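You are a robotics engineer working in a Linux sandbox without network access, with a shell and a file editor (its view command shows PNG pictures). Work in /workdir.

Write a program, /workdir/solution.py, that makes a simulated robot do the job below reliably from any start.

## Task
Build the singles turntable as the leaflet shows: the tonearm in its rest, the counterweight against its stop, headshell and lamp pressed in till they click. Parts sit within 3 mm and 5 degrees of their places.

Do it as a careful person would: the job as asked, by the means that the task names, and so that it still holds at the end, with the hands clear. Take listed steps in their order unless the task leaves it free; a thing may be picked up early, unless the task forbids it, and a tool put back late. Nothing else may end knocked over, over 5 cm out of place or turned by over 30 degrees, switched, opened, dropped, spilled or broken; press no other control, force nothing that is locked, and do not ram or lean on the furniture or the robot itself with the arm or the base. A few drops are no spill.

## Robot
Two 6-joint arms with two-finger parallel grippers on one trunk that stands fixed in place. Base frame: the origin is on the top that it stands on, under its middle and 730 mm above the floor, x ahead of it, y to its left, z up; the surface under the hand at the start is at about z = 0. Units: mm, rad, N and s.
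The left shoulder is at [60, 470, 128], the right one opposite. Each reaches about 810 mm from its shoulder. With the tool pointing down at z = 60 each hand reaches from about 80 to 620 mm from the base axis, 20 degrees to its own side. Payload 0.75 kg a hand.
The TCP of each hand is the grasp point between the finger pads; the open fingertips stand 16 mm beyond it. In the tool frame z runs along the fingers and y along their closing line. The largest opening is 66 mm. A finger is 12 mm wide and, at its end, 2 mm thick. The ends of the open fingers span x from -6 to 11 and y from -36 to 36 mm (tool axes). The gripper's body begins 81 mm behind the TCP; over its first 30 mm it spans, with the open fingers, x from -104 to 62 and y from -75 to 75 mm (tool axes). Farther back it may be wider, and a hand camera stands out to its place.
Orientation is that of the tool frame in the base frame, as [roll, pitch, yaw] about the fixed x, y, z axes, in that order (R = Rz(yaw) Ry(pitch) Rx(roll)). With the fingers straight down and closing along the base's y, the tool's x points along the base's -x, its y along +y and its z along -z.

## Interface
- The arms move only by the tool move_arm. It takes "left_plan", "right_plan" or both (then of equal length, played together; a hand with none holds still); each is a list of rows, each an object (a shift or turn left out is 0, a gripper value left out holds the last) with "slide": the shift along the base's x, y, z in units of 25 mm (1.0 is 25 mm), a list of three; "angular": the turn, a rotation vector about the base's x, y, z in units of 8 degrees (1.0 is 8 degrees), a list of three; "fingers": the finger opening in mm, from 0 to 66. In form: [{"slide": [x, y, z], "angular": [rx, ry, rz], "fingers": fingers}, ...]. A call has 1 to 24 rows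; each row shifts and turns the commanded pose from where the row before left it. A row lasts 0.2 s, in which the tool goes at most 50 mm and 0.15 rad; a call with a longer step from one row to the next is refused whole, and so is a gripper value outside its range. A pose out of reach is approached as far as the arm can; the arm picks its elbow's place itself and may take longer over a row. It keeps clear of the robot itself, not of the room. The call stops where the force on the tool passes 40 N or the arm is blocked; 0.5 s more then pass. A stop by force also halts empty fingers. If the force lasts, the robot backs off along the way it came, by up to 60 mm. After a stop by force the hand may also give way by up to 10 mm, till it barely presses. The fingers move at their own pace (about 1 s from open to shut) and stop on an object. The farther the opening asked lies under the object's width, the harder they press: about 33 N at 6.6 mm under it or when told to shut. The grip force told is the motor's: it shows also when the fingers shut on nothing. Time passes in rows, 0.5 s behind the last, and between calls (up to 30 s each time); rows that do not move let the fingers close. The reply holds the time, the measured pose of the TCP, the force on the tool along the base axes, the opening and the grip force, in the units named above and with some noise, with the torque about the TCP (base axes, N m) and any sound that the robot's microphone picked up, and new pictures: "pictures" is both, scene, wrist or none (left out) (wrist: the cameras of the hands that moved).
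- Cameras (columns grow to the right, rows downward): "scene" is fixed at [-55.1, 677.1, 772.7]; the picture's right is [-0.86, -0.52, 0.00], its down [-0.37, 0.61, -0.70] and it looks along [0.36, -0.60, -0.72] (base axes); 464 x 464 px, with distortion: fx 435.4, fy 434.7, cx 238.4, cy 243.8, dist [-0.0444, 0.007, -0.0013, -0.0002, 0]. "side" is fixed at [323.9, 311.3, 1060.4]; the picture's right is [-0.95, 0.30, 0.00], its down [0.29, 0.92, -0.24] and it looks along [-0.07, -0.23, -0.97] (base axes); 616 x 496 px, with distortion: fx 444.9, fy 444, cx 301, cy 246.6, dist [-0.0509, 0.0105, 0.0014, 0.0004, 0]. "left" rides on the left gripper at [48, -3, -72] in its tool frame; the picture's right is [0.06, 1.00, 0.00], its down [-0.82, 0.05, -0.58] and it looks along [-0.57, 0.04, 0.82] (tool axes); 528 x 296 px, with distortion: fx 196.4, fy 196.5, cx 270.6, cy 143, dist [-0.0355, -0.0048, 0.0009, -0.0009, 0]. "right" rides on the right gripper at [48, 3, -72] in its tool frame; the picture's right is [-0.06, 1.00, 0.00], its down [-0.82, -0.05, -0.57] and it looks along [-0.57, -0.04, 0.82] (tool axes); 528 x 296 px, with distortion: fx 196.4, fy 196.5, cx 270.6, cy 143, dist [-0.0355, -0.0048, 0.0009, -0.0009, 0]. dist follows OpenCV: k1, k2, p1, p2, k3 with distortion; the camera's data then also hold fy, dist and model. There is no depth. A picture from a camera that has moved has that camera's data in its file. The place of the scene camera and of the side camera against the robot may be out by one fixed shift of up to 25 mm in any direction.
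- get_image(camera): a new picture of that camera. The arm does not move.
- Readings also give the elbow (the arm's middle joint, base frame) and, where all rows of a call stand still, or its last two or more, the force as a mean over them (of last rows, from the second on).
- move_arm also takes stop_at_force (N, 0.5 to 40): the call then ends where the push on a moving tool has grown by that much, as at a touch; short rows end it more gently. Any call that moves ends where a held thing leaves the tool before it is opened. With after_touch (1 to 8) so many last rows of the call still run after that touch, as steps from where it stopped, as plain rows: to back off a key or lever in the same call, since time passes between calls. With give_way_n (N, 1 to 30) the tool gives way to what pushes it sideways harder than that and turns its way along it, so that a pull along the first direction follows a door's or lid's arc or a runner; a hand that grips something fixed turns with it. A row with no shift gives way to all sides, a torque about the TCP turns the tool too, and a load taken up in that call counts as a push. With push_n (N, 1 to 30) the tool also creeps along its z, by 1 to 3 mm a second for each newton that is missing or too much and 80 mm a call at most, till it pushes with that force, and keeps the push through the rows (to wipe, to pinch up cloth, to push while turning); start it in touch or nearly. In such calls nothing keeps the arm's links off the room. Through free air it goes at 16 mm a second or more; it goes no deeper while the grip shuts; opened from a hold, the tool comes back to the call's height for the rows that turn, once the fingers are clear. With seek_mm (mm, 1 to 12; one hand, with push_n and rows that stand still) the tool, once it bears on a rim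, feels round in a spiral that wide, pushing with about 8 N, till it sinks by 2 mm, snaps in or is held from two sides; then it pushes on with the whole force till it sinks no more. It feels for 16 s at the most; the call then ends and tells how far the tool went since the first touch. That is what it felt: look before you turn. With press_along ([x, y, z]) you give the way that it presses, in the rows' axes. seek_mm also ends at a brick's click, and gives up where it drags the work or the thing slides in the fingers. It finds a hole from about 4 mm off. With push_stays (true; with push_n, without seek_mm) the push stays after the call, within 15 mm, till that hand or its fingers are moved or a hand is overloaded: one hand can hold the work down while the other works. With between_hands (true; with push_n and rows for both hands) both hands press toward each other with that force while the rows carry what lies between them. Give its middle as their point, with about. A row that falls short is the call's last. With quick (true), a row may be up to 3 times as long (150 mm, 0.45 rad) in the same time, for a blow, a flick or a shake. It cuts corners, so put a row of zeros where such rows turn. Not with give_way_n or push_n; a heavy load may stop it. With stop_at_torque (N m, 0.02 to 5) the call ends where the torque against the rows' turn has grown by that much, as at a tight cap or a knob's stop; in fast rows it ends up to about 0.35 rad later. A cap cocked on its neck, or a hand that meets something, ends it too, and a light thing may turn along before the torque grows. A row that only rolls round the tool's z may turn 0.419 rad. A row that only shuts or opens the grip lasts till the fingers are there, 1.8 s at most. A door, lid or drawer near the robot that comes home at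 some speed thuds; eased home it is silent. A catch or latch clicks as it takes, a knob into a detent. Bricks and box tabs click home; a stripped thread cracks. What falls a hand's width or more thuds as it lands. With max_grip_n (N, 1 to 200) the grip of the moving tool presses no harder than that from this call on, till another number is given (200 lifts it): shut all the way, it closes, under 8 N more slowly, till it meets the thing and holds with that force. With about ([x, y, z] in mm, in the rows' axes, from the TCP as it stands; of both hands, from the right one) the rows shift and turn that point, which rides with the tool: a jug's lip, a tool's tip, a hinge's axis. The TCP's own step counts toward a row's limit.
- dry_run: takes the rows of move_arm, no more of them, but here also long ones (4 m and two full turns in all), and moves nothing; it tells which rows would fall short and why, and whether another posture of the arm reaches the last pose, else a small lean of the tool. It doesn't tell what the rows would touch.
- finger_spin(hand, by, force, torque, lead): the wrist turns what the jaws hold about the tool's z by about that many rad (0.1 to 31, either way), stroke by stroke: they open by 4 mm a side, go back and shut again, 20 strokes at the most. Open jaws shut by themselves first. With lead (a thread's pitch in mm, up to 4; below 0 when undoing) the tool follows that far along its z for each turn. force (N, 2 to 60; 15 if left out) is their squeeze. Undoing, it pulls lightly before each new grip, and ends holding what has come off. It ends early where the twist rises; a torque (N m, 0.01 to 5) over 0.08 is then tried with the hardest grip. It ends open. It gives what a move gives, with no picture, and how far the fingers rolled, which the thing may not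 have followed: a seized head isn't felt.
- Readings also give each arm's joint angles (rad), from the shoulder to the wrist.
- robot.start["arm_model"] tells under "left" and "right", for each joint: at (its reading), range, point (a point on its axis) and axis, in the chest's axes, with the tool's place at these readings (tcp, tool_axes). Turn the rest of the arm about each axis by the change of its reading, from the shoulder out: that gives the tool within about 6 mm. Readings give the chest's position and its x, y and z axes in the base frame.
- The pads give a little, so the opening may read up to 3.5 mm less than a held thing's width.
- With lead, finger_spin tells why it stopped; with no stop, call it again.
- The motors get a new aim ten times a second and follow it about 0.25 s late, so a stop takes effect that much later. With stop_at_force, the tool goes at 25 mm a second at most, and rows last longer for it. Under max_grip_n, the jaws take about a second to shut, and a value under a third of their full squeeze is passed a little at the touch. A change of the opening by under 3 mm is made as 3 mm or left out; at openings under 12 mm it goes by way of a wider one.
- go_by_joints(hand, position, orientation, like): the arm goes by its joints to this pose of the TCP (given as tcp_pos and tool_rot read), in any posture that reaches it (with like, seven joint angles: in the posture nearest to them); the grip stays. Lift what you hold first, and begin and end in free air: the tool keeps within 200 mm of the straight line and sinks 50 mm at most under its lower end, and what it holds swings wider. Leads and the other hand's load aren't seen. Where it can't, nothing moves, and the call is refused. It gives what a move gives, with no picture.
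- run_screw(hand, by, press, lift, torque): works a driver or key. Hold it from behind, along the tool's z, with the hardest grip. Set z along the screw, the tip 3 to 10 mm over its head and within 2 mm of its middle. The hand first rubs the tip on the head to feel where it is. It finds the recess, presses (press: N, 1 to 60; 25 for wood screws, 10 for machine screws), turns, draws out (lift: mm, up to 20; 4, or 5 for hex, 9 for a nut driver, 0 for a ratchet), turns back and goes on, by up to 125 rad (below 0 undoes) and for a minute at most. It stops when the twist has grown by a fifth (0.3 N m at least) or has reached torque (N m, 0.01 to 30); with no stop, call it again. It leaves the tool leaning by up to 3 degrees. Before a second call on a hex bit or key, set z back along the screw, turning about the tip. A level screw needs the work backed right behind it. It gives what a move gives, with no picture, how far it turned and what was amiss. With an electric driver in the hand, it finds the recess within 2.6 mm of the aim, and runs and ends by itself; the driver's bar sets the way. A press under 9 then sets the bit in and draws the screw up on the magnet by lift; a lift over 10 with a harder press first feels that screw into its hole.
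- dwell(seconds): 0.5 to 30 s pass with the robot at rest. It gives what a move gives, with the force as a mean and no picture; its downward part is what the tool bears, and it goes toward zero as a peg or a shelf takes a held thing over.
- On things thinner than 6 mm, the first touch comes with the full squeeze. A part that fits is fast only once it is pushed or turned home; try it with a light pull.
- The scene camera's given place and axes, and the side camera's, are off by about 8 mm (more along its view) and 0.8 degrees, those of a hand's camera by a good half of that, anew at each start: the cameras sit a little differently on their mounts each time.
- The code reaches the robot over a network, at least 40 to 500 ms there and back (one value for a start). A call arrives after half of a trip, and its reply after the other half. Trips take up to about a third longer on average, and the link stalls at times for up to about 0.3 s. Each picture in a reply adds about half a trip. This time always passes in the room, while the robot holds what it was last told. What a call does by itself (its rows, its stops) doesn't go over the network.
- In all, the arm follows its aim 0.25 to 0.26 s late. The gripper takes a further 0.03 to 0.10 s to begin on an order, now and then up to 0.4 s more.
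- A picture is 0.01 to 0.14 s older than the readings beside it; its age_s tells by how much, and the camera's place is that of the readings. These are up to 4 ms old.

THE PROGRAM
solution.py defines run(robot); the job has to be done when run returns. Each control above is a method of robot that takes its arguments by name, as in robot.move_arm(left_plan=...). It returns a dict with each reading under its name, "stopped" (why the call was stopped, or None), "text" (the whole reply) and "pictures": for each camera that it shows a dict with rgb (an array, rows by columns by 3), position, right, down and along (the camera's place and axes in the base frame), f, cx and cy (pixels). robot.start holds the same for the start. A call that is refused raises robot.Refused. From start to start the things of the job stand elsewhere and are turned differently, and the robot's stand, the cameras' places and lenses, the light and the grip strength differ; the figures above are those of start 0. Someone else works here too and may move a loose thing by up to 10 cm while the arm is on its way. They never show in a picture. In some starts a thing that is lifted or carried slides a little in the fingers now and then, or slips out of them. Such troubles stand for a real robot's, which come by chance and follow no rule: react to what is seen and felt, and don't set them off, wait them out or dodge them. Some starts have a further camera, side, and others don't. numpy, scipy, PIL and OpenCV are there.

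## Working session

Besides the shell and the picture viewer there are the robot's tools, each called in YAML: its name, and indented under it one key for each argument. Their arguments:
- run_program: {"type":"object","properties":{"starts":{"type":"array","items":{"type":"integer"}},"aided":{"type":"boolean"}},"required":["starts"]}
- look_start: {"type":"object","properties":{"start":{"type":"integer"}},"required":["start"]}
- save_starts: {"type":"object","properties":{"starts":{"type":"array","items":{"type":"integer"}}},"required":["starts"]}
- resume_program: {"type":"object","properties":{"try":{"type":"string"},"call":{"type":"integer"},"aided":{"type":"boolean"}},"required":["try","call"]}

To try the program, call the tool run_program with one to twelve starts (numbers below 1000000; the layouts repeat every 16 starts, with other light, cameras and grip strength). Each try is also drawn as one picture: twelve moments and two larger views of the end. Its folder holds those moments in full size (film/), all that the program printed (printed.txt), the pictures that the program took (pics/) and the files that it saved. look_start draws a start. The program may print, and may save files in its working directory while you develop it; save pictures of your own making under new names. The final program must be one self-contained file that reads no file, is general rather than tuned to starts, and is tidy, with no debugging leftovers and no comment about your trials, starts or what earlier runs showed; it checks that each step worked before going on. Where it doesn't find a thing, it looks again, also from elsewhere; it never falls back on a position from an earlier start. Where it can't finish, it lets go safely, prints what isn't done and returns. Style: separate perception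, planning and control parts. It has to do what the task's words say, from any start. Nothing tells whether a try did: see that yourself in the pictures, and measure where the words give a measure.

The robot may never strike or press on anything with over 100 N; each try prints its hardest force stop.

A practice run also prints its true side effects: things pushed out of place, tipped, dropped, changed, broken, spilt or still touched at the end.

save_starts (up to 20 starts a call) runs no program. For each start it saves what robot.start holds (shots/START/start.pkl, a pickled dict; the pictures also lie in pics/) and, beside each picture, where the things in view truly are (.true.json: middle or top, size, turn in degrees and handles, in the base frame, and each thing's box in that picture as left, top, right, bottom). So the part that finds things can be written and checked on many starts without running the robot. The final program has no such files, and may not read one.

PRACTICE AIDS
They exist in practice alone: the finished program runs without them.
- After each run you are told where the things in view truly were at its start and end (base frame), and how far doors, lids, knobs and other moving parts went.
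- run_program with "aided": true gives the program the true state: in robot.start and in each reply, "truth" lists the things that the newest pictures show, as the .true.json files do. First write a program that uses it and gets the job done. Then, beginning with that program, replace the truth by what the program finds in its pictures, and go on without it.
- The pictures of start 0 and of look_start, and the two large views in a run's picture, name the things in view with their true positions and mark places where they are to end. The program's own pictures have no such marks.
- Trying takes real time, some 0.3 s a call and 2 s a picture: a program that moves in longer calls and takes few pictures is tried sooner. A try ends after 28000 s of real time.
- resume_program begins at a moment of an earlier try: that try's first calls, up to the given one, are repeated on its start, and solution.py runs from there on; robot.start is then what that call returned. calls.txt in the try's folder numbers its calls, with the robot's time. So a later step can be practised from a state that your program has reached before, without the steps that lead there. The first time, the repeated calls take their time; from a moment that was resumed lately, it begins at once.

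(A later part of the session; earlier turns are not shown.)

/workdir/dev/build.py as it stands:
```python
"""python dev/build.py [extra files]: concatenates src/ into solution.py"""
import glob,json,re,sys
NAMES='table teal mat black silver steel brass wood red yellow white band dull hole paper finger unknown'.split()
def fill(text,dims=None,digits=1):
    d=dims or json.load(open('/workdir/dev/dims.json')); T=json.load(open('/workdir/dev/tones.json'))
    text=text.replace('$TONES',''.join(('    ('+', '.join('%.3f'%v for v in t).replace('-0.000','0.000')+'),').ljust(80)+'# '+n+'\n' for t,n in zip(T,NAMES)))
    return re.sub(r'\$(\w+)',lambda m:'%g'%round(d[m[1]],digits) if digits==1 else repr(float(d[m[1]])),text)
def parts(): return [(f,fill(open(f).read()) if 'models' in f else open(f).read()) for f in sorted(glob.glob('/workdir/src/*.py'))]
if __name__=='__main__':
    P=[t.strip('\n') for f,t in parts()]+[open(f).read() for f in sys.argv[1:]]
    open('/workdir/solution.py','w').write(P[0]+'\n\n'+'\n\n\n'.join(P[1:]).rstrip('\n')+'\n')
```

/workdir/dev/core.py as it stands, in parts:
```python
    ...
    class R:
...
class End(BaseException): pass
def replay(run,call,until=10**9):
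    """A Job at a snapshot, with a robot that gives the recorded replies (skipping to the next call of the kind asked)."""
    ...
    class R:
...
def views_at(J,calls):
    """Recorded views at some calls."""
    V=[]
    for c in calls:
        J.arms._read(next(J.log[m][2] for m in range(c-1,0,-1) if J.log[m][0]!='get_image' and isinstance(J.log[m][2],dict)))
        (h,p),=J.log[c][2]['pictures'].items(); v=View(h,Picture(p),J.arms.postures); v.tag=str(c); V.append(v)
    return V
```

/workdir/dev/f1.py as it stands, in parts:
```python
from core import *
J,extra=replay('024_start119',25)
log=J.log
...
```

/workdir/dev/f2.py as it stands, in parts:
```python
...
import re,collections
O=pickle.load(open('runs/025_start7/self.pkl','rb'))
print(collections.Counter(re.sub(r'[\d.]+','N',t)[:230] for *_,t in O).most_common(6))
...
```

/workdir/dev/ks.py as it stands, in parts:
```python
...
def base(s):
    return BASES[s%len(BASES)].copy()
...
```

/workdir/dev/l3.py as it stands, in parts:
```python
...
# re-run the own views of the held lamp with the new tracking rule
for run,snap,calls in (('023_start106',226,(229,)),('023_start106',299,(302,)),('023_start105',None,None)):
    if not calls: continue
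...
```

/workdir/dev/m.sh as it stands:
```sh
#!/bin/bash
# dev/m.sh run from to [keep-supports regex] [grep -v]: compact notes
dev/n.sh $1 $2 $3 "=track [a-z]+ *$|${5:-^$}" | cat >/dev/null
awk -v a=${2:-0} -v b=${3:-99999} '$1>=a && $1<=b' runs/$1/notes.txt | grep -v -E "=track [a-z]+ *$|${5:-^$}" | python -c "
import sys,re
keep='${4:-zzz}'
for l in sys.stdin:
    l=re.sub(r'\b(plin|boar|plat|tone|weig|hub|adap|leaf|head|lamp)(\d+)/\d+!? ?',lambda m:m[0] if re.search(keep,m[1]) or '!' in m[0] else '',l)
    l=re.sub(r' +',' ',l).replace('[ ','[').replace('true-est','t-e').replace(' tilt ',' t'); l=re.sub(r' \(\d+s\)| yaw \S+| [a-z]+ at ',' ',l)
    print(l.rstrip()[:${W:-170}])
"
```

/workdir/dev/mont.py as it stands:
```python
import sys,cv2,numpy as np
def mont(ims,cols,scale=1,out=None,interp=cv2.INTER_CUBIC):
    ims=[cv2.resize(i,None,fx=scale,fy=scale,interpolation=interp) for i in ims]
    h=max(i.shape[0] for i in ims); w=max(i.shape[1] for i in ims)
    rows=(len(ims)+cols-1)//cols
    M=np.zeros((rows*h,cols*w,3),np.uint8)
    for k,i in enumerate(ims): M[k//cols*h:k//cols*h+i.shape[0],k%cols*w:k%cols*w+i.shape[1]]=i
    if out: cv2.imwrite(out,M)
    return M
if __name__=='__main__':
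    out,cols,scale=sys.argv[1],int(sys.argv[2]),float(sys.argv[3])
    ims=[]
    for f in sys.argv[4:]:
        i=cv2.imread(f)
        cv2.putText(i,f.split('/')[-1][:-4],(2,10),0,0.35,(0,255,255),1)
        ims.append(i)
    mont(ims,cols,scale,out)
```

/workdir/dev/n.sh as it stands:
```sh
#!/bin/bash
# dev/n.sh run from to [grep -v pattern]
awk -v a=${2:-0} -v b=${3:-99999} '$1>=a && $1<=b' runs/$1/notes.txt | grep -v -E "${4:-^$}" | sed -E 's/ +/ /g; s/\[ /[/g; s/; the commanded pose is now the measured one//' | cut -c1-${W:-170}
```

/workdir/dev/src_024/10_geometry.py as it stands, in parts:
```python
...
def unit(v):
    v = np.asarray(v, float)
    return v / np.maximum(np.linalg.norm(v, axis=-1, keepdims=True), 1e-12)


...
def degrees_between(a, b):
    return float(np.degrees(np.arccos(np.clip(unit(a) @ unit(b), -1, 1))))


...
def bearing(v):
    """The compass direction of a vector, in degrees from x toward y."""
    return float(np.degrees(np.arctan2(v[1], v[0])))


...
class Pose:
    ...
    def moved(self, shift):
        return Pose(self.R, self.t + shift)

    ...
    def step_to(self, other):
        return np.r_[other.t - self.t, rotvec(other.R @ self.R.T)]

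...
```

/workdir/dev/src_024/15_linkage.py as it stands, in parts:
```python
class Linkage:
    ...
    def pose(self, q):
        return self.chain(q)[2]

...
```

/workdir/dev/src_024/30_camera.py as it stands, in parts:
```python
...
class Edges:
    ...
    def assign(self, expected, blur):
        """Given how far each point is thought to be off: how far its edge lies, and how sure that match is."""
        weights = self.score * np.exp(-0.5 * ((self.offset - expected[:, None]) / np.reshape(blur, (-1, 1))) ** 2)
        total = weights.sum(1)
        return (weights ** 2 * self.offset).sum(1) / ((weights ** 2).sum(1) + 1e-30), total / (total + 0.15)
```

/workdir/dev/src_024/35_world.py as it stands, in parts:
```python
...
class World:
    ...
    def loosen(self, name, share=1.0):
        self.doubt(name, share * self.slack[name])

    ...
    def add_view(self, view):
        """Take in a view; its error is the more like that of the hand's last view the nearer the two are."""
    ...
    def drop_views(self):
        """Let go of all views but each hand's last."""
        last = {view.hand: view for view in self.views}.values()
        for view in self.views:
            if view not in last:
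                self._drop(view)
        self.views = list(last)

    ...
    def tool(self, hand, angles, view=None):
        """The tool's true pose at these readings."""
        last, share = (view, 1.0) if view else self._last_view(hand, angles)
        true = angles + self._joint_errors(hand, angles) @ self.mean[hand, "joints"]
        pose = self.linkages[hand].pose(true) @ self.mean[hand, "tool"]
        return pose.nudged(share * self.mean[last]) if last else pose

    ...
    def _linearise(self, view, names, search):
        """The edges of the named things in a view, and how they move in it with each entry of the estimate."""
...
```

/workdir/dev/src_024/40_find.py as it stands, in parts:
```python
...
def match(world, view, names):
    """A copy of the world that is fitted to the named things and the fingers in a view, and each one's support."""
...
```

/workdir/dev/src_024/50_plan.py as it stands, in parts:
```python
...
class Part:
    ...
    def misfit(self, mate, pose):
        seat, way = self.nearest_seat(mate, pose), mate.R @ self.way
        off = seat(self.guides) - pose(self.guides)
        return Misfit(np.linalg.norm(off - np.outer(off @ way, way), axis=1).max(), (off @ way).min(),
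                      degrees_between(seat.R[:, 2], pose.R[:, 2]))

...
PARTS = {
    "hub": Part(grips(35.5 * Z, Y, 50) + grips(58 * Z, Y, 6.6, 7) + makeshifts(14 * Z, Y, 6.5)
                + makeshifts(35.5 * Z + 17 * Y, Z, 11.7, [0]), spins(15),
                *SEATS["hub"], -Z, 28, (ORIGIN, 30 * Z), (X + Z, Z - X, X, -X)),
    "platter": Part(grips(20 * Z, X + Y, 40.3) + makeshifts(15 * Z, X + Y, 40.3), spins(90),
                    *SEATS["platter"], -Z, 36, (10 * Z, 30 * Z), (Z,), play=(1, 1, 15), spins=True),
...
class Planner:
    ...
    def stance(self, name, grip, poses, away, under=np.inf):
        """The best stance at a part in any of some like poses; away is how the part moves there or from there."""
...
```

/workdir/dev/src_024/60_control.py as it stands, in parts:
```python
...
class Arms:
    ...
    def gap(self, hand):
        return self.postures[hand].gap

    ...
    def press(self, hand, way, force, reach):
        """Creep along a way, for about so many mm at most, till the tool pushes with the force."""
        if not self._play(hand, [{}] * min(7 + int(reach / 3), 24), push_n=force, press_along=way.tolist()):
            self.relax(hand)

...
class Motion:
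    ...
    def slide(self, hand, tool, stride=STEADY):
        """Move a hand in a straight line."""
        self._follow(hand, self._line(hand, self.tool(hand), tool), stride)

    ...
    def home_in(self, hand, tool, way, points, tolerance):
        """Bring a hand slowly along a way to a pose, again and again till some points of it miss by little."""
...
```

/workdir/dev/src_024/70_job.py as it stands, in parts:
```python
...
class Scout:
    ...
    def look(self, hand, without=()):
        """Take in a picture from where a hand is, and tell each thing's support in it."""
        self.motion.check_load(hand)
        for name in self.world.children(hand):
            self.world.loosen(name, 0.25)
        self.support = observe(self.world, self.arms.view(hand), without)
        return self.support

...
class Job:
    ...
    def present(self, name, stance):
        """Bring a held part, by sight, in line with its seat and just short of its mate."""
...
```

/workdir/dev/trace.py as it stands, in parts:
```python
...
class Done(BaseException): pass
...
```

```bash
cd /workdir && export OMP_NUM_THREADS=1 OPENBLAS_NUM_THREADS=1 && cat > dev/f3.py <<'E'
from core import *
import re
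O=pickle.load(open('runs/025_start7/self.pkl','rb'))
J,_=replay('024_start119',25); L=J.arms.linkages['right']
for m,a,g,t in sorted(O,key=lambda o:-min(o[2])):
    if 'body' in t and min(g)>4:
        T=L.pose(a); d=T.t-L.base.t*[1,1,0]
        print(np.round(g),'bearing %.0f r %.0f z %.0f'%(bearing(d),np.hypot(*d[:2]),d[2]),'lean %.0f out %.2f'%(degrees_between(T.R[:,2],-Z),T.R[:,2]@unit(d*[1,1,0])),re.findall(r'row ([\d, ]+)',t)[0],re.findall(r'by ([\d.]+) mm',t), np.round(a,1))
b=np.array([(min(g[0],g[1]),'body' in t) for m,a,g,t in O if not m])
for lo in range(-5,35,4): s=b[(b[:,0]>=lo)&(b[:,0]<lo+4)]; print(lo,len(s),int(s[:,1].sum()))
E
python dev/f3.py
```

```text
[43. 22. 46. 60.] bearing 97 r 146 z 69 lean 37 out -0.57 4  ['12.0'] [ 1.8 -0.1  2.4 -0.1  1.5 -1.2]
[46. 20. 37. 60.] bearing 91 r 144 z 81 lean 30 out -0.50 4  ['3.0'] [ 1.6 -0.2  2.4 -0.   1.5 -1.9]
[15. 18. 35. 60.] bearing 109 r 147 z 73 lean 49 out -0.29 4  ['15.0'] [ 2.5 -0.   2.5 -0.4  1.5  2.7]
[33. 13. 46. 60.] bearing 81 r 134 z 31 lean 54 out -0.59 4  ['9.0'] [ 1.8  0.2  2.4 -0.3  1.4 -1.3]
[12. 18. 30. 60.] bearing -16 r 199 z 24 lean 13 out 0.19 4  ['6.0'] [-0.1 -0.4  2.7 -0.3  0.6 -1. ]
[11. 40. 43. 56.] bearing 26 r 241 z 54 lean 47 out 0.51 4  ['9.0'] [-0.2 -0.2  2.7  1.2  0.9  1.3]
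[ 9. 17. 35. 48.] bearing 39 r 210 z 42 lean 34 out 0.40 4  ['4.0'] [ 1.2 -0.4  2.8 -0.9  0.8 -0.9]
[28.  9. 40. 60.] bearing -8 r 120 z 60 lean 54 out -0.59 4  ['45.0'] [-0.6  0.1  2.4  0.3  1.5 -0.3]
[14.  8. 32. 60.] bearing -14 r 156 z 37 lean 3 out -0.04 4  ['9.0'] [-0.2 -0.4  2.7 -0.   0.9  0.6]
[39.  8. 42. 60.] bearing 106 r 128 z 67 lean 53 out -0.64 4  ['13.0'] [ 2.2  0.1  2.4 -0.2  1.6  1.8]
[10.  8. 21. 28.] bearing 105 r 216 z 21 lean 30 out 0.44 4  ['18.0'] [ 2.2 -0.4  2.8 -0.9  0.5 -0.2]
[19.  7. 29. 60.] bearing 42 r 131 z 95 lean 48 out -0.14 4  ['18.0'] [ 1.5 -0.2  2.5 -0.5  1.5  0.2]
[ 8.  7. 27. 60.] bearing 22 r 134 z 63 lean 47 out -0.31 4  ['15.0'] [ 1.  -0.1  2.5 -0.4  1.4 -1.3]
[ 6. 13. 22. 60.] bearing 45 r 183 z 32 lean 10 out 0.15 4  ['3.0'] [ 0.7 -0.4  2.7  0.1  0.7 -1.1]
[ 6. 13. 35. 36.] bearing 5 r 208 z 36 lean 28 out 0.44 4  ['9.0'] [-0.2 -0.5  2.8  0.6  0.5 -2.3]
[ 6. 10. 31. 60.] bearing 107 r 160 z 73 lean 19 out -0.08 4  ['3.0'] [ 2.2 -0.4  2.6 -0.3  1.2 -1.2]
[ 7.  6. 28. 53.] bearing -19 r 172 z 30 lean 14 out 0.17 4  ['3.0'] [-0.1 -0.5  2.8 -0.3  0.7 -0.3]
[ 5. 11. 25. 60.] bearing 89 r 185 z 52 lean 50 out 0.27 4  ['9.0'] [ 0.7 -0.1  2.7  0.8  1.2  0.2]
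[13.  5. 36. 60.] bearing 38 r 151 z 37 lean 23 out -0.25 4  ['21.0'] [ 0.4 -0.2  2.6  0.2  1.1 -1.9]
-5 34 12
-1 36 6
3 28 11
7 36 6
11 33 3
15 29 1
19 44 2
23 43 0
27 44 0
31 43 0
```

```bash
cd /workdir && grep -h "=home_in" runs/02[34]_*/notes.txt | awk '{print $4}' | sort -n | awk '{a[NR]=$1} END {print NR, a[int(NR*0.5)], a[int(NR*0.9)], a[int(NR*0.99)], a[NR-3], a[NR-2], a[NR-1], a[NR]}'; a=$(grep "present tonearm" runs/024_start112/notes.txt | head -1 | awk '{print $1}'); W=190 dev/m.sh 024_start112 $a $((a+62)) tone "=sight|=track" | head -60
```

```text
381 0.75 1.18 2.53 2.63 3.53 4.27 10.76
 127 =look right tone70/150 | held [7.2 0. 23.7] ax [-10.6 0.1 -56.3] gap 25.0 | [383.5 -306.3 90. ] t1.1 t-e [-6.5 -1.7 -1. ] t90
 127 =take tonearm [383.5 -306.3 90. ] t1.1 t-e [-6.5 -1.7 -1. ] t90
 127 =make_ready tonearm <right w25.8 d4 lean11 op44 c2.2>
 127 present tonearm
 129 =look right tone75/148 | held [7.3 0.1 23.7] ax [-10.4 -0.1 -56.4] gap 25.0 | [361.4 0.8 132.6] t0.5 t-e [-2.4 -3.8 -1.6] t91
 131 =look right tone75/146 | held [7.4 0. 23.6] ax [-10.4 -0.1 -56.3] gap 25.0 | [361.4 -0.6 117.3] t0.4 t-e [-2.4 -3.4 -1.3] t90
 135 =home_in right 0.89 12s
 135 =present tonearm aside 0.9 short 23.1 t0.1
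 135 insert tonearm
 137 =press right 4N aside 0.9 short 19.3 t0.8 gap 25.0 9s
 138 >> row 1 (right hand): it sank and bears again, or is held from two sides the right tool went since the first touch: [3.4, -0.7, -5.8]
 139 =seek right 8N aside 3.0 short 12.0 t2.0 gap 24.8 17s
 140 =look right tone28/138! | held [7.4 0. 23.6] ax [-10.4 -0.1 -56.3] gap 24.8 | [363.7 -1.8 105.1] t2.1 t-e [1.3 -10.2 11.9] t73
 141 =push right 7N off [-0.1 -0.1 0.3] [0.1 -0.1 0. ] F[-4.0, -7.1, -1.4] aside 2.9 short 12.4 t2.2 11s
 142 =insert tonearm aside 2.9 short 12.4 t2.2
 142 release tonearm
 145 =look right tone52/78
 145 UNABLE release tonearm : the tonearm does not seem to sit right
 145 fit tonearm
 145 locate plinth
 148 =look right tone44/57
 150 =look right tone50/10
 150 =locate plinth [328. 103.2 53.4] t0.0 t-e [-3. -3.2 0.6] t0
 150 locate tonearm
 152 =look right
 155 =look right
 155 =locate tonearm [363.3 -17.4 102.7] t98.9 t-e [-5.3 7.4 -12.7] t92
 155 =sits tonearm False aside 29.1 short -2.9 t98.8 [363.3 -17.4 102.7] t98.9 t-e [-5.3 7.4 -12.7] t92
 155 take tonearm
 155 =choose_grip tonearm <right w25.8 d4 lean11 op44 c1.2>
 155 grasp tonearm
 159 =look right tone68/133
 161 =look right tone60/176
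 162 =home_in right 0.98
 165 UNABLE grasp tonearm : the fingers have not got hold of the tonearm
 165 fit tonearm
 165 locate plinth
 168 =look right tone56/60
 171 =look right tone48/40
 171 =locate plinth [328.2 103. 53.4] t0.0 t-e [-3.2 -3. 0.6] t0
 171 locate tonearm
 173 =look right
 176 =look right
 176 =locate tonearm [363.7 -16.1 90. ] t2.5 t-e [-3.7 -2.9 -0. ] t92
 176 =sits tonearm False aside 34.9 short -4.2 t2.5 [363.7 -16.1 90. ] t2.5 t-e [-3.7 -2.9 -0. ] t92
 176 take tonearm
 176 =choose_grip tonearm <right w25.8 d4 lean20 op44 c1.1>
 176 grasp tonearm
 179 =look right tone76/91
 181 =look right tone71/124
 184 =home_in right 0.85 7s
 185 =grasp tonearm [9.5 0. 22.9] gap 25.0
 187 =look right tone70/133 | held [9.2 -0. 21.3] ax [-18.8 0.2 -54.1] gap 25.0 | [363.1 -17. 133.1] t0.9 t-e [-3.1 -3. -1.1] t92
 187 =take tonearm [363.1 -17. 133.1] t0.9 t-e [-3.1 -3. -1.1] t92
 187 =make_ready tonearm <right w25.8 d4 lean19 op44 c1.7>
 187 present tonearm
 189 =look right tone70/133 | held [9.1 -0. 21.3] ax [-19. 0.2 -54.1] gap 25.0 | [360.6 -2.3 128.1] t0.4 t-e [-2.6 -3.7 -1.1] t91
 189 look_across tonearm
```

```bash
cd /workdir && a=$(grep "fit lamp" runs/024_start122/notes.txt | head -1 | awk '{print $1}'); W=190 dev/m.sh 024_start122 $a 999 lamp "=sight|=push|=look [a-z]+ *$|locate plinth" | head -110
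```

```text
 235 =look right lamp69/33
 235 =release headshell aside 0.1 short 0.1 t0.0
 235 =sits headshell True aside 0.1 short 0.1 t0.0 [157. -6.2 98. ] t0.3 t-e [-4. 2.2 -1. ] t90
 235 fit lamp
 235 locate lamp
 238 =look right
 240 =look right
 240 =locate lamp [218. -172.8 23.7] t89.2 t-e [-4. 3.8 0.3] t90
 240 =sits lamp False aside 270.9 short -44.2 t89.2 [218. -172.8 23.7] t89.2 t-e [-4. 3.8 0.3] t90
 240 take lamp
 240 =choose_grip lamp <left w14 d13 lean40 op23 c7.1> 65s
 240 grasp lamp
 246 =look left lamp78/73
 248 =look left lamp80/97
 251 =home_in left 0.76 6s
 252 =grasp lamp [-17.5 0. 28.8] gap 13.6
 254 =look left lamp77/100 | held [-16.1 0.2 27. ] ax [43.7 -0.6 -37. ] gap 13.6 | [216.9 -171.3 67.4] t89.5 t-e [-5.9 1.3 -1.4] t90
 254 =take lamp [216.9 -171.3 67.4] t89.5 t-e [-5.9 1.3 -1.4] t90
 254 =make_ready lamp <left w14 d13 lean50 op32 c6.6>
 254 present lamp
 257 =look left lamp51/108 | held [-17. 0.4 27.6] ax [44.3 -0.7 -36.4] gap 13.6 | [134.7 65.2 96.2] t1.1 t-e [-4.7 1.8 -3.2] t2  6s
 257 look_across lamp
 260 =look right lamp71/61
 262 =look_across lamp [133.8 65.6 91.5] t1.7 t-e [-4.8 1.4 -0.5] t2
 264 =track lamp [1.2 0.8 48.1]
 264 =look left lamp75/68 | held [0.2 1.3 48. ] ax [19.1 -1.1 -54. ] gap 13.6 | [142.6 53.3 88.3] t31.2 t-e [-13.6 12.7 0.7] t1  5s
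 264 UNABLE present lamp : the lamp or its seat has shifted
 265 =withdraw lamp aside 25.2 short 23.4 t31.2
 265 fit lamp
 270 =look right
 273 =look right lamp25/22!
 273 =make_ready lamp <left w14 d13 lean19 op32 c0.8>
 273 present lamp
 278 =look left lamp73/69 | held [0.2 1.7 47.8] ax [19.1 -1.5 -54. ] gap 13.6 | [131.8 62.5 98. ] t0.8 t-e [-3.8 -8.5 7. ] t31
 278 look_across lamp
 281 =track lamp [-14.7 -1.3 32.5]
 281 =look right lamp77/14
 283 =look_across lamp [133. 51.9 102.8] t22.5 t-e [-5. 3.1 -0.8] t30
 283 UNABLE present lamp : the lamp or its seat has shifted
 283 =withdraw lamp aside 19.5 short 31.3 t22.5
 283 fit lamp
 288 =look right
 291 =look right lamp66/15
 291 =make_ready lamp <left w14 d13 lean45 op32 c5.1>
 291 present lamp
 296 =look left lamp65/105 | held [-17.5 0.5 28.7] ax [44.4 -0.5 -36.2] gap 13.6 | [134.6 62.8 98.8] t6.5 t-e [-5.6 2.2 -1.8] t6
 296 look_across lamp
 299 =look right lamp56/64
 301 =look_across lamp [133.1 64. 95.5] t10.1 t-e [-4.1 2. -1.5] t6
 303 =track lamp [-8.3 1.5 36.1]
 303 =track board [253.7 -249. -0.2]
 303 =look left lamp69/73 | held [-8.3 1.9 36.1] ax [32.5 -2.9 -47.1] gap 13.6 | [137.7 60.7 91.8] t19.8 t-e [-8.7 5.3 -3.8] t5
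 305 =look left lamp72/72 | held [-8.6 1.9 36.6] ax [32.6 -2.9 -47. ] gap 13.6 | [132.6 62.8 89.9] t0.3 t-e [-9.6 6.2 -1.9] t16
 308 =home_in left 0.37 9s
 308 =present lamp aside 0.4 short 12.7 t0.1
 308 insert lamp
 310 =press left 4N aside 0.6 short 10.2 t0.3 gap 13.6 7s
 311 >> row 1 (left hand): it sank and bears again, or is held from two sides the left tool went since the first touch: [-4.6, -0.7, -8.4]
 312 =seek left 8N aside 4.5 short 2.0 t2.0 gap 13.6 10s
 313 =look left lamp71/81 | held [-6.4 1.7 36.3] ax [32.1 -2.5 -47.4] gap 13.6 | [130.6 60.2 75.2] t2.2 t-e [-10.6 6.8 -2.2] t22
 317 =insert lamp aside 3.8 short 3.1 t2.4
 317 release lamp
 320 =track lamp [-97.8 -34.2 27.3]
 320 =look left lamp56/34
 320 UNABLE release lamp : the lamp does not seem to sit right
 320 fit lamp
 323 =track lamp [-97.6 -34.6 20.4]
 323 =look left lamp73/12
 326 =look left lamp56/10
 326 locate lamp
 328 =look left
 331 =look left
 333 =look left
 335 =look left
 335 =locate lamp [36.2 128.1 9.2] t96.3 t-e [-5.2 1.9 -1.2] t90
 335 =sits lamp False aside 140.9 short -58.8 t96.3 [36.2 128.1 9.2] t96.3 t-e [-5.2 1.9 -1.2] t90
 335 take lamp
 335 =choose_grip lamp <left w14 d11 lean4 op32 c0.6> 19s
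 335 grasp lamp
 338 =look left lamp69/80
 340 =look left lamp73/95
 341 =home_in left 0.71
 342 =grasp lamp [-23. 0. 6.6] gap 13.6
 344 =look left lamp73/116 | held [-22.2 0.5 5. ] ax [56.3 -0.7 10.8] gap 13.6 | [36.4 125.8 55. ] t90.5 t-e [-6.4 2.2 -3. ] t90
 344 =take lamp [36.4 125.8 55. ] t90.5 t-e [-6.4 2.2 -3. ] t90
 344 hand_over lamp
 347 =look left lamp78/116 | held [-22.1 0.4 4.5] ax [56.1 -0.8 11.8] gap 13.6 | [239. -11.7 214.6] t53.4 t-e [-7. 1.7 -0.6] t53
 347 grasp lamp
 351 =look right lamp73/58
 353 =look right lamp71/61
 354 =home_in right 0.69
 355 =grasp lamp [13.4 0. 44. ] gap 13.6
 358 =look right lamp66/93 | held [14.8 -0.2 45.4] ax [-20.6 0.4 -53.5] gap 13.6 | [239.4 -13.6 217. ] t53.9 t-e [-5.4 4.6 -2. ] t53
 358 =hand_over lamp [239.4 -13.6 217. ] t53.9 t-e [-5.4 4.6 -2. ] t53
 358 =make_ready lamp <right w14 d11 lean21 op32 c0.9> 44s
 358 present lamp
 361 =look right lamp47/101 | held [14.6 0.3 45.8] ax [-20.3 -0.2 -53.6] gap 13.6 | [132.2 63.2 101.3] t1.1 t-e [-5.2 3.8 -1.3] t1
 361 look_across lamp
 365 =look left lamp79/14
 367 =look_across lamp [131.4 66.6 100.8] t3.1 t-e [-5.4 1.4 -1.8] t1
 369 =look right lamp45/102 | held [14.6 0.2 46.3] ax [-20.7 -0.2 -53.4] gap 13.6 | [133.3 61.8 90.5] t3.1 t-e [-5.3 3.2 -0.5] t3
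 374 =home_in right 0.91 17s
 374 =present lamp aside 0.4 short 11.3 t0.2
 374 insert lamp
 376 =press right 4N aside 1.7 short 0.9 t0.7 gap 13.6 5s
 377 =look right lamp40/93 | held [16.4 0.3 45. ] ax [-23.1 -0.4 -52.4] gap 13.6 | [133.8 62.4 73.2] t1.9 t-e [-5.8 3.6 -1.2] t2
 381 =insert lamp aside 3.6 short 1.3 t2.8
 381 release lamp
 384 =look right lamp68/62
 384 =release lamp aside 0.2 short 0.8 t0.1
```

```bash
cd /workdir && cat > dev/peck.py <<'E'
def experiment(job,name,stance):
    job.present(name,stance)
    M,A,W,part,hand=job.motion,job.arms,job.world,PARTS[name],stance.hand
    way=job.way(name); base=stance.tool.moved(-(part.depth+2.5)*way)
    u=unit(np.cross(way,base.R[:,1])); v=np.cross(way,u)
    print(name,'u',u*10,'v (closing line)',v*10)
    for a,b in [(0,0)]+[(r*np.cos(t),r*np.sin(t)) for r in (1.2,2.4) for t in np.arange(8)*np.pi/4]+[(0,0)]:
        T=base.moved(a*u+b*v)
        M.slide(hand,T.moved(-3*way),M.SLOW)
        miss=M.home_in(hand,T,way,W.mean[name](part.guides),0.6)
        g=M.pose(name)(part.guides[0])-(base@W.mean[name])(part.guides[0])
        A.press(hand,way,4,part.depth+4)
        g2=M.pose(name)(part.guides[0])-(base@W.mean[name])(part.guides[0])
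        print(f'aim {a:4.1f} {b:4.1f} at {g@u:4.1f} {g@v:4.1f} -> {g2@u:4.1f} {g2@v:4.1f} short {job.misfit(name).short:4.1f} gap {A.gap(hand)}')
        M.slide(hand,M.tool(hand).moved(-(g2@way+3)*way),M.SLOW)
    before=W.mean[name]; job.scout.look(hand); print('shift in fingers',before.step_to(W.mean[name])*[1,1,1,57,57,57])
    raise Done('done')
E
ls runs/024_start112/snap*; ls runs/023_start109/snap250.pkl; echo '{"resume":"024_start112","call":127,"exec":"peck.py"}' > dev/cfg.json; python dev/build.py dev/trace.py
```

```text
runs/024_start112/snap100.pkl
runs/024_start112/snap113.pkl
runs/024_start112/snap127.pkl
runs/024_start112/snap145.pkl
runs/024_start112/snap165.pkl
runs/024_start112/snap187.pkl
runs/024_start112/snap207.pkl
runs/024_start112/snap222.pkl
runs/024_start112/snap24.pkl
runs/024_start112/snap240.pkl
runs/024_start112/snap254.pkl
runs/024_start112/snap272.pkl
runs/024_start112/snap303.pkl
runs/024_start112/snap38.pkl
runs/024_start112/snap54.pkl
runs/024_start112/snap71.pkl
runs/024_start112/snap87.pkl
runs/023_start109/snap250.pkl
```

resume_program:
  try: "024_start112"
  call: 127
  aided: true

```text
start 112: the program ran to its end; ended at 600 s after 148 calls; force stops 0; side effects: sd arm is still touched; picture: runs/026_start112/film.png
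truly, at the start (base frame, mm): spoked platter middle [340.0, 432.0, 12.0], turned 85.0 degrees; spindle hub middle [498.0, -243.0, 39.0], turned -92.0 degrees; tonearm middle [376.0, -308.0, 45.0], turned -78.0 degrees; centre adapter middle [159.0, -10.0, 8.0], turned 97.0 degrees; counterweight middle [413.0, -229.0, 32.0], turned -78.0 degrees; headshell middle [274.0, -258.0, 35.0], turned -78.0 degrees; stylus lamp middle [320.0, -232.0, 24.0], turned 74.0 degrees; turntable plinth middle [325.0, 100.0, 54.0], turned -90.0 degrees; turntable leaflet middle [599.0, 160.0, 133.0], turned -96.0 degrees; parts board middle [343.0, -238.0, 31.0], turned -78.0 degrees
truly, at the end (base frame, mm): spoked platter middle [330.0, 140.0, 66.0], turned 45.0 degrees; spindle hub middle [330.0, 140.0, 61.0], turned -38.0 degrees; tonearm middle [358.0, -4.0, 116.0], turned -91.0 degrees; centre adapter middle [330.0, 140.0, 86.0], turned 72.0 degrees; counterweight middle [413.0, -229.0, 32.0], turned -78.0 degrees; headshell middle [274.0, -258.0, 35.0], turned -78.0 degrees; stylus lamp middle [322.0, -231.0, 24.0], turned 15.0 degrees; turntable plinth middle [325.0, 100.0, 54.0], turned -90.0 degrees; turntable leaflet middle [599.0, 160.0, 133.0], turned -96.0 degrees; parts board middle [343.0, -238.0, 31.0], turned -78.0 degrees
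tonearm u [10.   0.2 -0. ] v (closing line) [  0.2 -10.   -0. ]
aim  0.0  0.0 at  0.2 -0.4 -> -0.6 -0.1 short -0.1 gap 25.0
aim  1.2  0.0 at  1.8  0.1 ->  0.4 -0.3 short 19.9 gap 25.0
aim  0.8  0.8 at  1.1  0.4 ->  0.2 -0.4 short 20.1 gap 25.0
aim  0.0  1.2 at  0.0  2.3 -> -0.9 -0.1 short  0.2 gap 25.0
aim -0.8  0.8 at -1.0  1.0 -> -1.0 -0.1 short  0.8 gap 25.0
aim -1.2  0.0 at -1.3 -1.1 -> -0.9 -0.7 short  0.2 gap 25.0
aim -0.8 -0.8 at -0.8 -0.9 -> -1.0 -0.4 short 18.8 gap 25.0
aim -0.0 -1.2 at -0.1 -0.6 -> -0.3 -0.7 short 19.3 gap 25.0
aim  0.8 -0.8 at  1.1 -0.6 ->  0.9 -1.0 short 20.5 gap 25.0
aim  2.4  0.0 at  2.4  0.0 ->  1.7 -0.7 short 21.1 gap 25.0
aim  1.7  1.7 at  1.4  1.9 -> -0.3 -0.1 short 19.0 gap 25.0
aim  0.0  2.4 at -0.5  1.9 -> -1.2 -0.0 short  0.4 gap 25.0
aim -1.7  1.7 at -2.6  0.8 -> -1.1 -0.2 short -0.2 gap 25.0
aim -2.4  0.0 at -1.7 -0.0 -> -1.3 -0.2 short -0.1 gap 25.0
aim -1.7 -1.7 at -1.1 -0.9 -> -1.3 -0.9 short 20.7 gap 25.0
aim -0.0 -2.4 at  0.9 -2.0 ->  0.6 -1.9 short 22.7 gap 25.0
aim  1.7 -1.7 at  1.7 -2.1 ->  1.9 -2.4 short 25.0 gap 25.0
aim  0.0  0.0 at  0.4  0.4 -> -0.8 -0.1 short  1.6 gap 25.0
shift in fingers [ 0.7 -0.   0.4  0.2  2.2  1.2]
done
```

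```bash
cd /workdir && ls runs/023_start99/snap*; grep "present lamp" runs/023_start99/notes.txt | head -1; c=$(grep "present lamp" runs/023_start99/notes.txt | head -1 | awk '{print $1}'); echo "{\"resume\":\"023_start99\",\"call\":$c,\"exec\":\"peck.py\"}" > dev/cfg.json; cat dev/cfg.json
```

```text
runs/023_start99/snap107.pkl
runs/023_start99/snap120.pkl
runs/023_start99/snap133.pkl
runs/023_start99/snap147.pkl
runs/023_start99/snap161.pkl
runs/023_start99/snap179.pkl
runs/023_start99/snap193.pkl
runs/023_start99/snap209.pkl
runs/023_start99/snap239.pkl
runs/023_start99/snap24.pkl
runs/023_start99/snap40.pkl
runs/023_start99/snap54.pkl
runs/023_start99/snap68.pkl
runs/023_start99/snap82.pkl
 239  present lamp (1201s)
{"resume":"023_start99","call":239,"exec":"peck.py"}
```

resume_program:
  try: "023_start99"
  call: 239
  aided: true

```text
start 99: the program ran to its end; ended at 854 s after 125 calls; force stops 0; side effects: sd lamp is still touched; picture: runs/027_start99/film.png
truly, at the start (base frame, mm): spoked platter middle [247.0, 395.0, 12.0], turned -104.0 degrees; spindle hub middle [495.0, 38.0, 39.0], turned -77.0 degrees; tonearm middle [333.0, -307.0, 45.0], turned -86.0 degrees; centre adapter middle [482.0, -122.0, 8.0], turned -91.0 degrees; counterweight middle [381.0, -234.0, 32.0], turned -86.0 degrees; headshell middle [240.0, -243.0, 35.0], turned -86.0 degrees; stylus lamp middle [270.0, -79.0, 8.0], turned -171.0 degrees; turntable plinth middle [325.0, 100.0, 54.0], turned -90.0 degrees; parts board middle [311.0, -233.0, 31.0], turned -86.0 degrees; turntable leaflet middle [664.0, 54.0, 133.0], turned -92.0 degrees
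truly, at the end (base frame, mm): spoked platter middle [330.0, 141.0, 66.0], turned -136.0 degrees; spindle hub middle [330.0, 140.0, 61.0], turned -95.0 degrees; tonearm middle [358.0, -5.0, 91.0], turned -90.0 degrees; centre adapter middle [330.0, 141.0, 86.0], turned -60.0 degrees; counterweight middle [427.0, -5.0, 101.0], turned 90.0 degrees; headshell middle [254.0, -4.0, 97.0], turned -90.0 degrees; stylus lamp middle [228.0, 66.0, 86.0], turned -30.0 degrees; turntable plinth middle [325.0, 100.0, 54.0], turned -90.0 degrees; parts board middle [311.0, -233.0, 31.0], turned -86.0 degrees; turntable leaflet middle [664.0, 54.0, 133.0], turned -92.0 degrees
lamp u [ 9.7 -2.5 -0. ] v (closing line) [-2.5 -9.7  0. ]
aim  0.0  0.0 at -0.1  0.3 -> -0.1  0.4 short  9.2 gap 13.6
aim  1.2  0.0 at  1.4  0.2 ->  1.1  0.5 short 10.7 gap 13.6
aim  0.8  0.8 at  0.9  1.2 ->  1.0  0.6 short 10.5 gap 13.6
aim  0.0  1.2 at -0.4  1.9 ->  0.0  1.6 short  9.9 gap 13.6
aim -0.8  0.8 at -0.4  1.1 -> -0.8  0.7 short  8.7 gap 13.6
aim -1.2  0.0 at -0.9  0.7 -> -0.7  0.4 short  1.1 gap 13.6
aim -0.8 -0.8 at -0.7 -0.1 -> -1.0 -0.0 short  7.1 gap 13.6
aim -0.0 -1.2 at -0.5 -0.8 ->  0.1  0.2 short  9.1 gap 13.6
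aim  0.8 -0.8 at  0.8 -1.2 ->  0.7  0.2 short  9.9 gap 13.6
aim  2.4  0.0 at  2.9  0.0 ->  4.2 -0.0 short 10.8 gap 13.6
aim  1.7  1.7 at  1.5  2.0 ->  2.9  2.5 short 11.1 gap 13.6
aim  0.0  2.4 at  0.3  2.9 -> -0.0  2.2 short 10.3 gap 13.6
aim -1.7  1.7 at -1.8  0.9 -> -1.3  0.0 short  6.7 gap 13.6
aim -2.4  0.0 at -1.8 -0.4 -> -0.7  0.7 short  1.1 gap 13.6
aim -1.7 -1.7 at -1.5 -1.5 -> -0.7 -0.0 short  8.9 gap 13.6
aim -0.0 -2.4 at  0.0 -2.4 ->  1.5 -1.9 short 11.0 gap 13.6
aim  1.7 -1.7 at  1.6 -1.9 ->  3.6 -0.5 short 10.7 gap 13.6
aim  0.0  0.0 at -0.2  0.0 -> -0.7  0.0 short  8.7 gap 13.6
shift in fingers [-0.3  0.   0.1 -0.  -0.5  0.1]
done
```

```bash
cd /workdir && export OMP_NUM_THREADS=1 OPENBLAS_NUM_THREADS=1 && echo '{}' > dev/cfg.json && cat > dev/l4.py <<'E'
from core import *
ims=[]
N='table teal mat black silver steel brass wood red yellow white band dull hole paper finger unknown'.split()
for run,snap,c in (('024_start122',254,257),('024_start122',358,361),('023_start109',228,231),('023_start106',299,302)):
    J,extra=replay(run,snap); W=J.world; W.drop_views()
    v,=views_at(J,[c]); W.loosen('lamp',0.25); W.add_view(v); W,s=match(W,v,list(W.parent))
    e,_=W._linearise(v,['lamp'],4); sure=e.assign(np.zeros(len(e.owner)),0.9)[1]
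    print(run,c,s['lamp'].share.round(2),{f'{N[a]}|{N[b]}':(round(float(e.trust[m].sum())),round(float(e.trust[m]@sure[m]/e.trust[m].sum()),2)) for a,b in sorted(set(map(tuple,np.sort(e.sides,1)))) for m in [(np.sort(e.sides,1)==(a,b)).all(1)] if e.trust[m].sum()>2})
    sc=4; im=cv2.resize(v.picture.smooth[:,:,::-1].astype(np.uint8),None,fx=sc,fy=sc,interpolation=cv2.INTER_CUBIC)
    for u,k,t in zip(e.pixel,sure,e.trust): cv2.circle(im,tuple(np.round((u+.5)*sc-.5).astype(int)),2 if t>0.5 else 1,(0,255,0) if k>0.5 else (0,0,255),-1)
    x,y=(e.pixel.mean(0)*sc).astype(int); y=max(y,260); ims.append(im[y-260:y+260,x-170:x+170])
mont(ims,4,1,'pics/l4.png')
E
python dev/l4.py
```

```text
024_start122 257 0.51 {'teal|silver': (46, 0.65), 'black|silver': (5, 0.22), 'silver|silver': (4, 0.77), 'silver|band': (31, 0.33), 'silver|hole': (3, 0.41), 'silver|finger': (14, 0.54), 'band|finger': (7, 0.48)}
024_start122 361 0.47 {'teal|silver': (32, 0.62), 'teal|steel': (6, 0.43), 'silver|silver': (3, 0.77), 'silver|band': (32, 0.39), 'silver|finger': (18, 0.47), 'band|finger': (7, 0.24)}
023_start109 231 0.5 {'table|silver': (14, 0.53), 'teal|silver': (14, 0.66), 'teal|steel': (15, 0.45), 'silver|wood': (5, 0.73), 'silver|band': (38, 0.29), 'silver|finger': (4, 0.49)}
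023_start106 302 0.56 {'teal|silver': (53, 0.77), 'teal|band': (2, 0.48), 'black|silver': (6, 0.33), 'silver|silver': (5, 0.73), 'silver|band': (43, 0.41), 'silver|finger': (15, 0.38), 'band|finger': (9, 0.37)}
```

View /workdir/pics/l4.png

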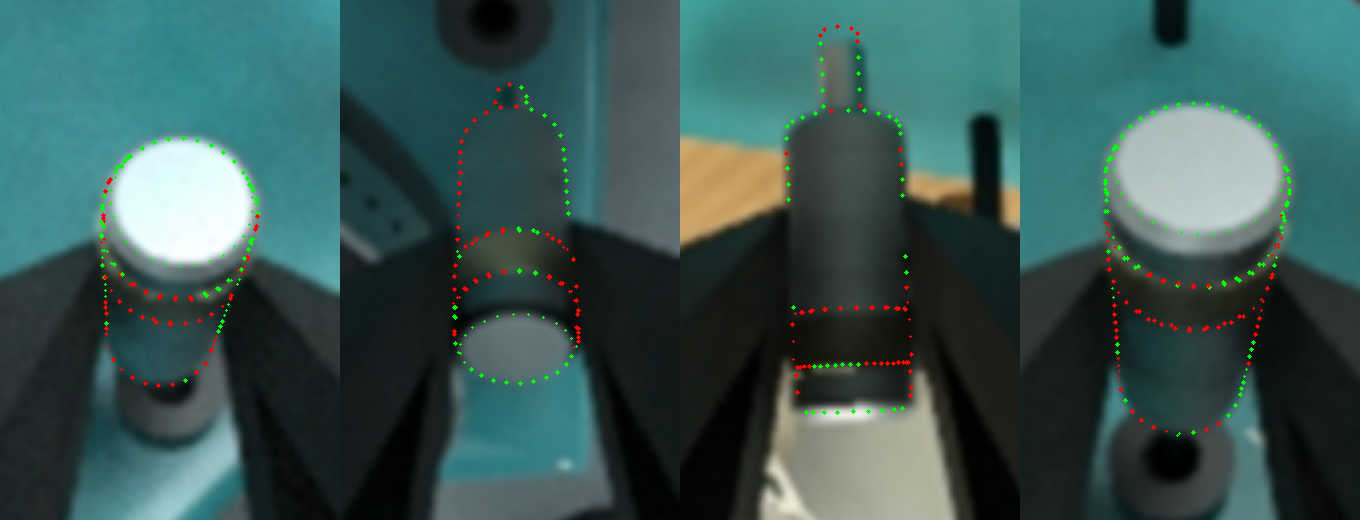

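```bash
cd /workdir && export OMP_NUM_THREADS=1 OPENBLAS_NUM_THREADS=1 && cat dev/a1.py; grep -E "^ *(155|176) .*=sight" runs/024_start112/notes.txt; python dev/a1.py 024_start112 145 tonearm 152,155; a=$(grep "present headshell" runs/024_start118/notes.txt | head -1 | awk '{print $1}'); W=190 dev/m.sh 024_start118 $a $((a+22)) "head|tone" "=sight|=track [a-z]+ *$" | head -30;  a=$(grep "present lamp" runs/024_start123/notes.txt | head -1 | awk '{print $1}'); W=190 dev/m.sh 024_start123 $a $((a+50)) "lamp" "=sight|=track [a-z]+ *$" | head -50
```

```text
from core import *
run,call,name=sys.argv[1],int(sys.argv[2]),sys.argv[3]; calls=list(map(int,sys.argv[4].split(',')))
J,_=replay(run,call); W=J.world; spot=W.centre(name); W.drop_views()
V=views_at(J,calls)
for v in V: print({k:(round(s.share,2),round(s.count)) for k,s in observe(W,v,[name]).items() if s.count>5})
F=sight(W,name,V,spot,140); ims=[]; seen=[]
for f in F:
    P=f.world.pose(name); t=degrees_between(P.R[:,2],Z)
    print(round(f.merit,1),round(f.support.share,2),round(f.support.count),round(f.odds),f.pixels,f.world.centre(name),round(t))
    if all(abs(t-u)>30 for u in seen) and len(seen)<2: seen.append(t); ims+=show(f.world,V,None,name=name,scale=3,size=(130,110))
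ims+=[cv2.resize(v.picture.smooth[:,:,::-1].astype(np.uint8),None,fx=390/528,fy=390/528) for v in V]
mont(ims,2,1,'pics/m.png')
 155   =sight tonearm [m106 s0.62/227 o0.3] [m-20 s0.45/126 o0.2] [m-42 s0.37/24 o-0.1]  
 176   =sight tonearm [m182 s0.77/202 o0.9] [m142 s0.70/192 o0.7] [m103 s0.55/208 o0.6]  
{'plinth': (np.float64(0.7), 111), 'board': (np.float64(0.75), 59), 'weight': (np.float64(0.8), 7), 'hub': (np.float64(0.56), 27), 'platter': (np.float64(0.77), 140), 'adapter': (np.float64(0.67), 35), 'right finger 0': (np.float64(0.71), 62), 'right finger 1': (np.float64(0.83), 77)}
{'plinth': (np.float64(0.73), 195), 'leaflet': (np.float64(0.78), 23), 'hub': (np.float64(0.6), 9), 'platter': (np.float64(0.7), 104), 'adapter': (np.float64(0.65), 10), 'right finger 0': (np.float64(0.8), 74), 'right finger 1': (np.float64(0.58), 74)}
130.1 0.63 223 3920 8342.0 [360.16   1.75  95.32] 59
-17.5 0.48 156 471 5086.0 [434.44  -0.    92.56] 166
-33.4 0.43 162 87 4371.0 [427.3   -0.39  73.04] 12
-42.1 0.3 8 -669 331.0 [389.03  -2.4   30.27] 98
-42.1 0.35 213 -2800 7653.0 [360.3   -4.14  90.65] 2
-46.8 0.33 220 -4341 7677.0 [360.43  -3.46  90.62] 2
 196 =look right head60/101 | held [-26.6 -0.1 4.1] ax [-0.5 -0.1 -57.3] gap 15.9 | [104.5 -240.8 81.5] t0.5 t-e [4.5 -0.2 -1.5] t90
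 196 =take headshell [104.5 -240.8 81.5] t0.5 t-e [4.5 -0.2 -1.5] t90
 196 =make_ready headshell <right w18 d8 lean0 op36 c0.1>
 196 present headshell
 198 =look right tone78/60 head62/100 | held [-26.5 -0.1 3.9] ax [-0.4 -0. -57.3] gap 15.9 | [169.3 -55.8 97.3] t0.8 t-e [3.7 -1.2 -1.3] t90
 200 =look right tone77/70 head61/100 | held [-26.5 -0.1 3.8] ax [-0.4 0. -57.3] gap 15.9 | [179.4 -50.9 100. ] t0.7 t-e [4.6 -1.1 -1. ] t90
 205 =home_in right 3.53 16s
 205 =present headshell aside 3.5 short 11.6 t0.5
 205 insert headshell
 207 =press right 4N aside 4.2 short 9.5 t0.5 gap 15.9 9s
 208 >> the right tool went since the first touch: [0.3, 2.2, -2.9]
 209 =seek right 8N aside 5.4 short 9.3 t2.2 gap 15.9 54s
 210 =look right tone79/66 head60/99 | held [-26.2 0. 3.4] ax [0.3 0.1 -57.3] gap 15.9 | [189.1 -47.8 100.7] t2.3 t-e [3.9 -1.2 -0.7] t89
 210 UNABLE insert headshell : the headshell has not gone onto its seat
 211 =withdraw headshell aside 4.0 short 22.1 t1.8 5s
 211 review tonearm
 216 =look left tone70/133
 216 =sits tonearm True aside 0.4 short -0.7 t0.0 [304.1 -53.3 90.8] t0.1 t-e [3.9 -1.7 0.2] t90
 216 =review tonearm True
 216 fit headshell
 216 locate plinth
 218 =look left tone68/39
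 244 =look left lamp33/100 | held [22.3 -0.1 26.7] ax [-39.6 0.6 -41.4] gap 13.3 | [351.2 13.5 219.7] t29.7 t-e [-1.2 -0.5 -0.7] t31
 244 =hand_over lamp [351.2 13.5 219.7] t29.7 t-e [-1.2 -0.5 -0.7] t31
 244 =make_ready lamp <left w14 d8 lean44 op32 c4.7> 70s
 244 present lamp
 247 =track lamp 5s
 247 =look left lamp43/100 | held [21.7 0.1 27.5] ax [-39.8 0.1 -41.3] gap 13.3 | [127.9 -30.6 100. ] t0.8 t-e [-0.9 -1.4 -0. ] t3  7s
 247 look_across lamp
 250 =look right lamp72/51
 252 =look_across lamp [126. -32.2 100. ] t3.5 t-e [1. -0.8 -1. ] t3
 254 =look left lamp43/100 | held [20.2 0.5 28. ] ax [-37.7 -0.3 -43.2] gap 13.3 | [129.4 -33.4 90.9] t1.2 t-e [0.6 -0.6 0.1] t1  7s
 256 =home_in left 0.52 9s
 256 =present lamp aside 0.4 short 13.5 t0.1
 256 insert lamp
 258 =press left 4N aside 1.3 short 2.2 t0.8 gap 13.7 10s
 259 =look left lamp39/89 | held [21.4 0.2 28.2] ax [-37. 0.4 -43.7] gap 13.7 | [128.9 -34.6 72.4] t1.6 t-e [-0.9 -1.4 -0.4] t1
 260 =push left 6N off [0.3 -0.3 -0.2] [-0.4 0.2 0.3] F[-4.0, 3.7, 2.4] aside 1.2 short 1.2 t1.2 11s
 261 =push left 9N off [-0.1 -0.3 0. ] [-0.3 -0.5 -0.1] F[-3.6, 7.5, 4.0] aside 1.0 short 1.2 t0.6
 262 =push left 12N off [-0.1 -0.3 -0.1] [-0.2 -0.4 -0.1] F[0.2, -1.2, 8.7] aside 1.0 short 1.1 t0.6
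 263 =insert lamp aside 0.9 short 1.3 t0.7
 263 release lamp
 266 =look left lamp53/49
 266 UNABLE release lamp : the lamp does not seem to sit right
 266 fit lamp
 266 locate plinth
 269 =look left lamp53/32
 272 =look left
 272 =locate plinth [225.7 -1.1 53.3] t0.0 t-e [-0.7 1.1 0.7] t0
 272 locate lamp
 274 =look left
 277 =look left
 277 =locate lamp [128.4 -34.5 72.4] t0.9 t-e [-0.4 -0.5 -0.4] t0
 277 =sits lamp False aside 0.2 short 0.7 t0.9 [128.4 -34.5 72.4] t0.9 t-e [-0.4 -0.5 -0.4] t0
 277 =sits lamp False aside 0.2 short 0.7 t0.9 [128.4 -34.5 72.4] t0.9 t-e [-0.4 -0.5 -0.4] t0
 277 poke lamp
 279 =look left lamp71/60
 282 =look left lamp76/63
 284 =home_in left 0.46 5s
 286 =press left 3N [129.3 -34.1 95.1] gap 0.0 7s
 287 =push left 8N off [-0. 0.1 -0.3] [0. 0. -0.] F[1.5, -1.1, 3.3]
 288 =push left 12N off [-0.1 0.2 -0.1] [-0. -0. -0.] F[0.1, -3.6, 9.2]
 289 =push left 16N off [-0.2 0.2 -0.1] [0. 0.1 0. ] F[0.6, -5.7, 13.0]
 290 =push left 20N off [0. 0.2 0. ] [-0. -0. 0.1] F[1.8, -2.9, 13.4]
 291 >> heard: snap
 291 =push left 25N off [-0.2 -0. -1.1] [-0.1 0. 0.1] F[1.5, -7.0, 20.1] 6s
```

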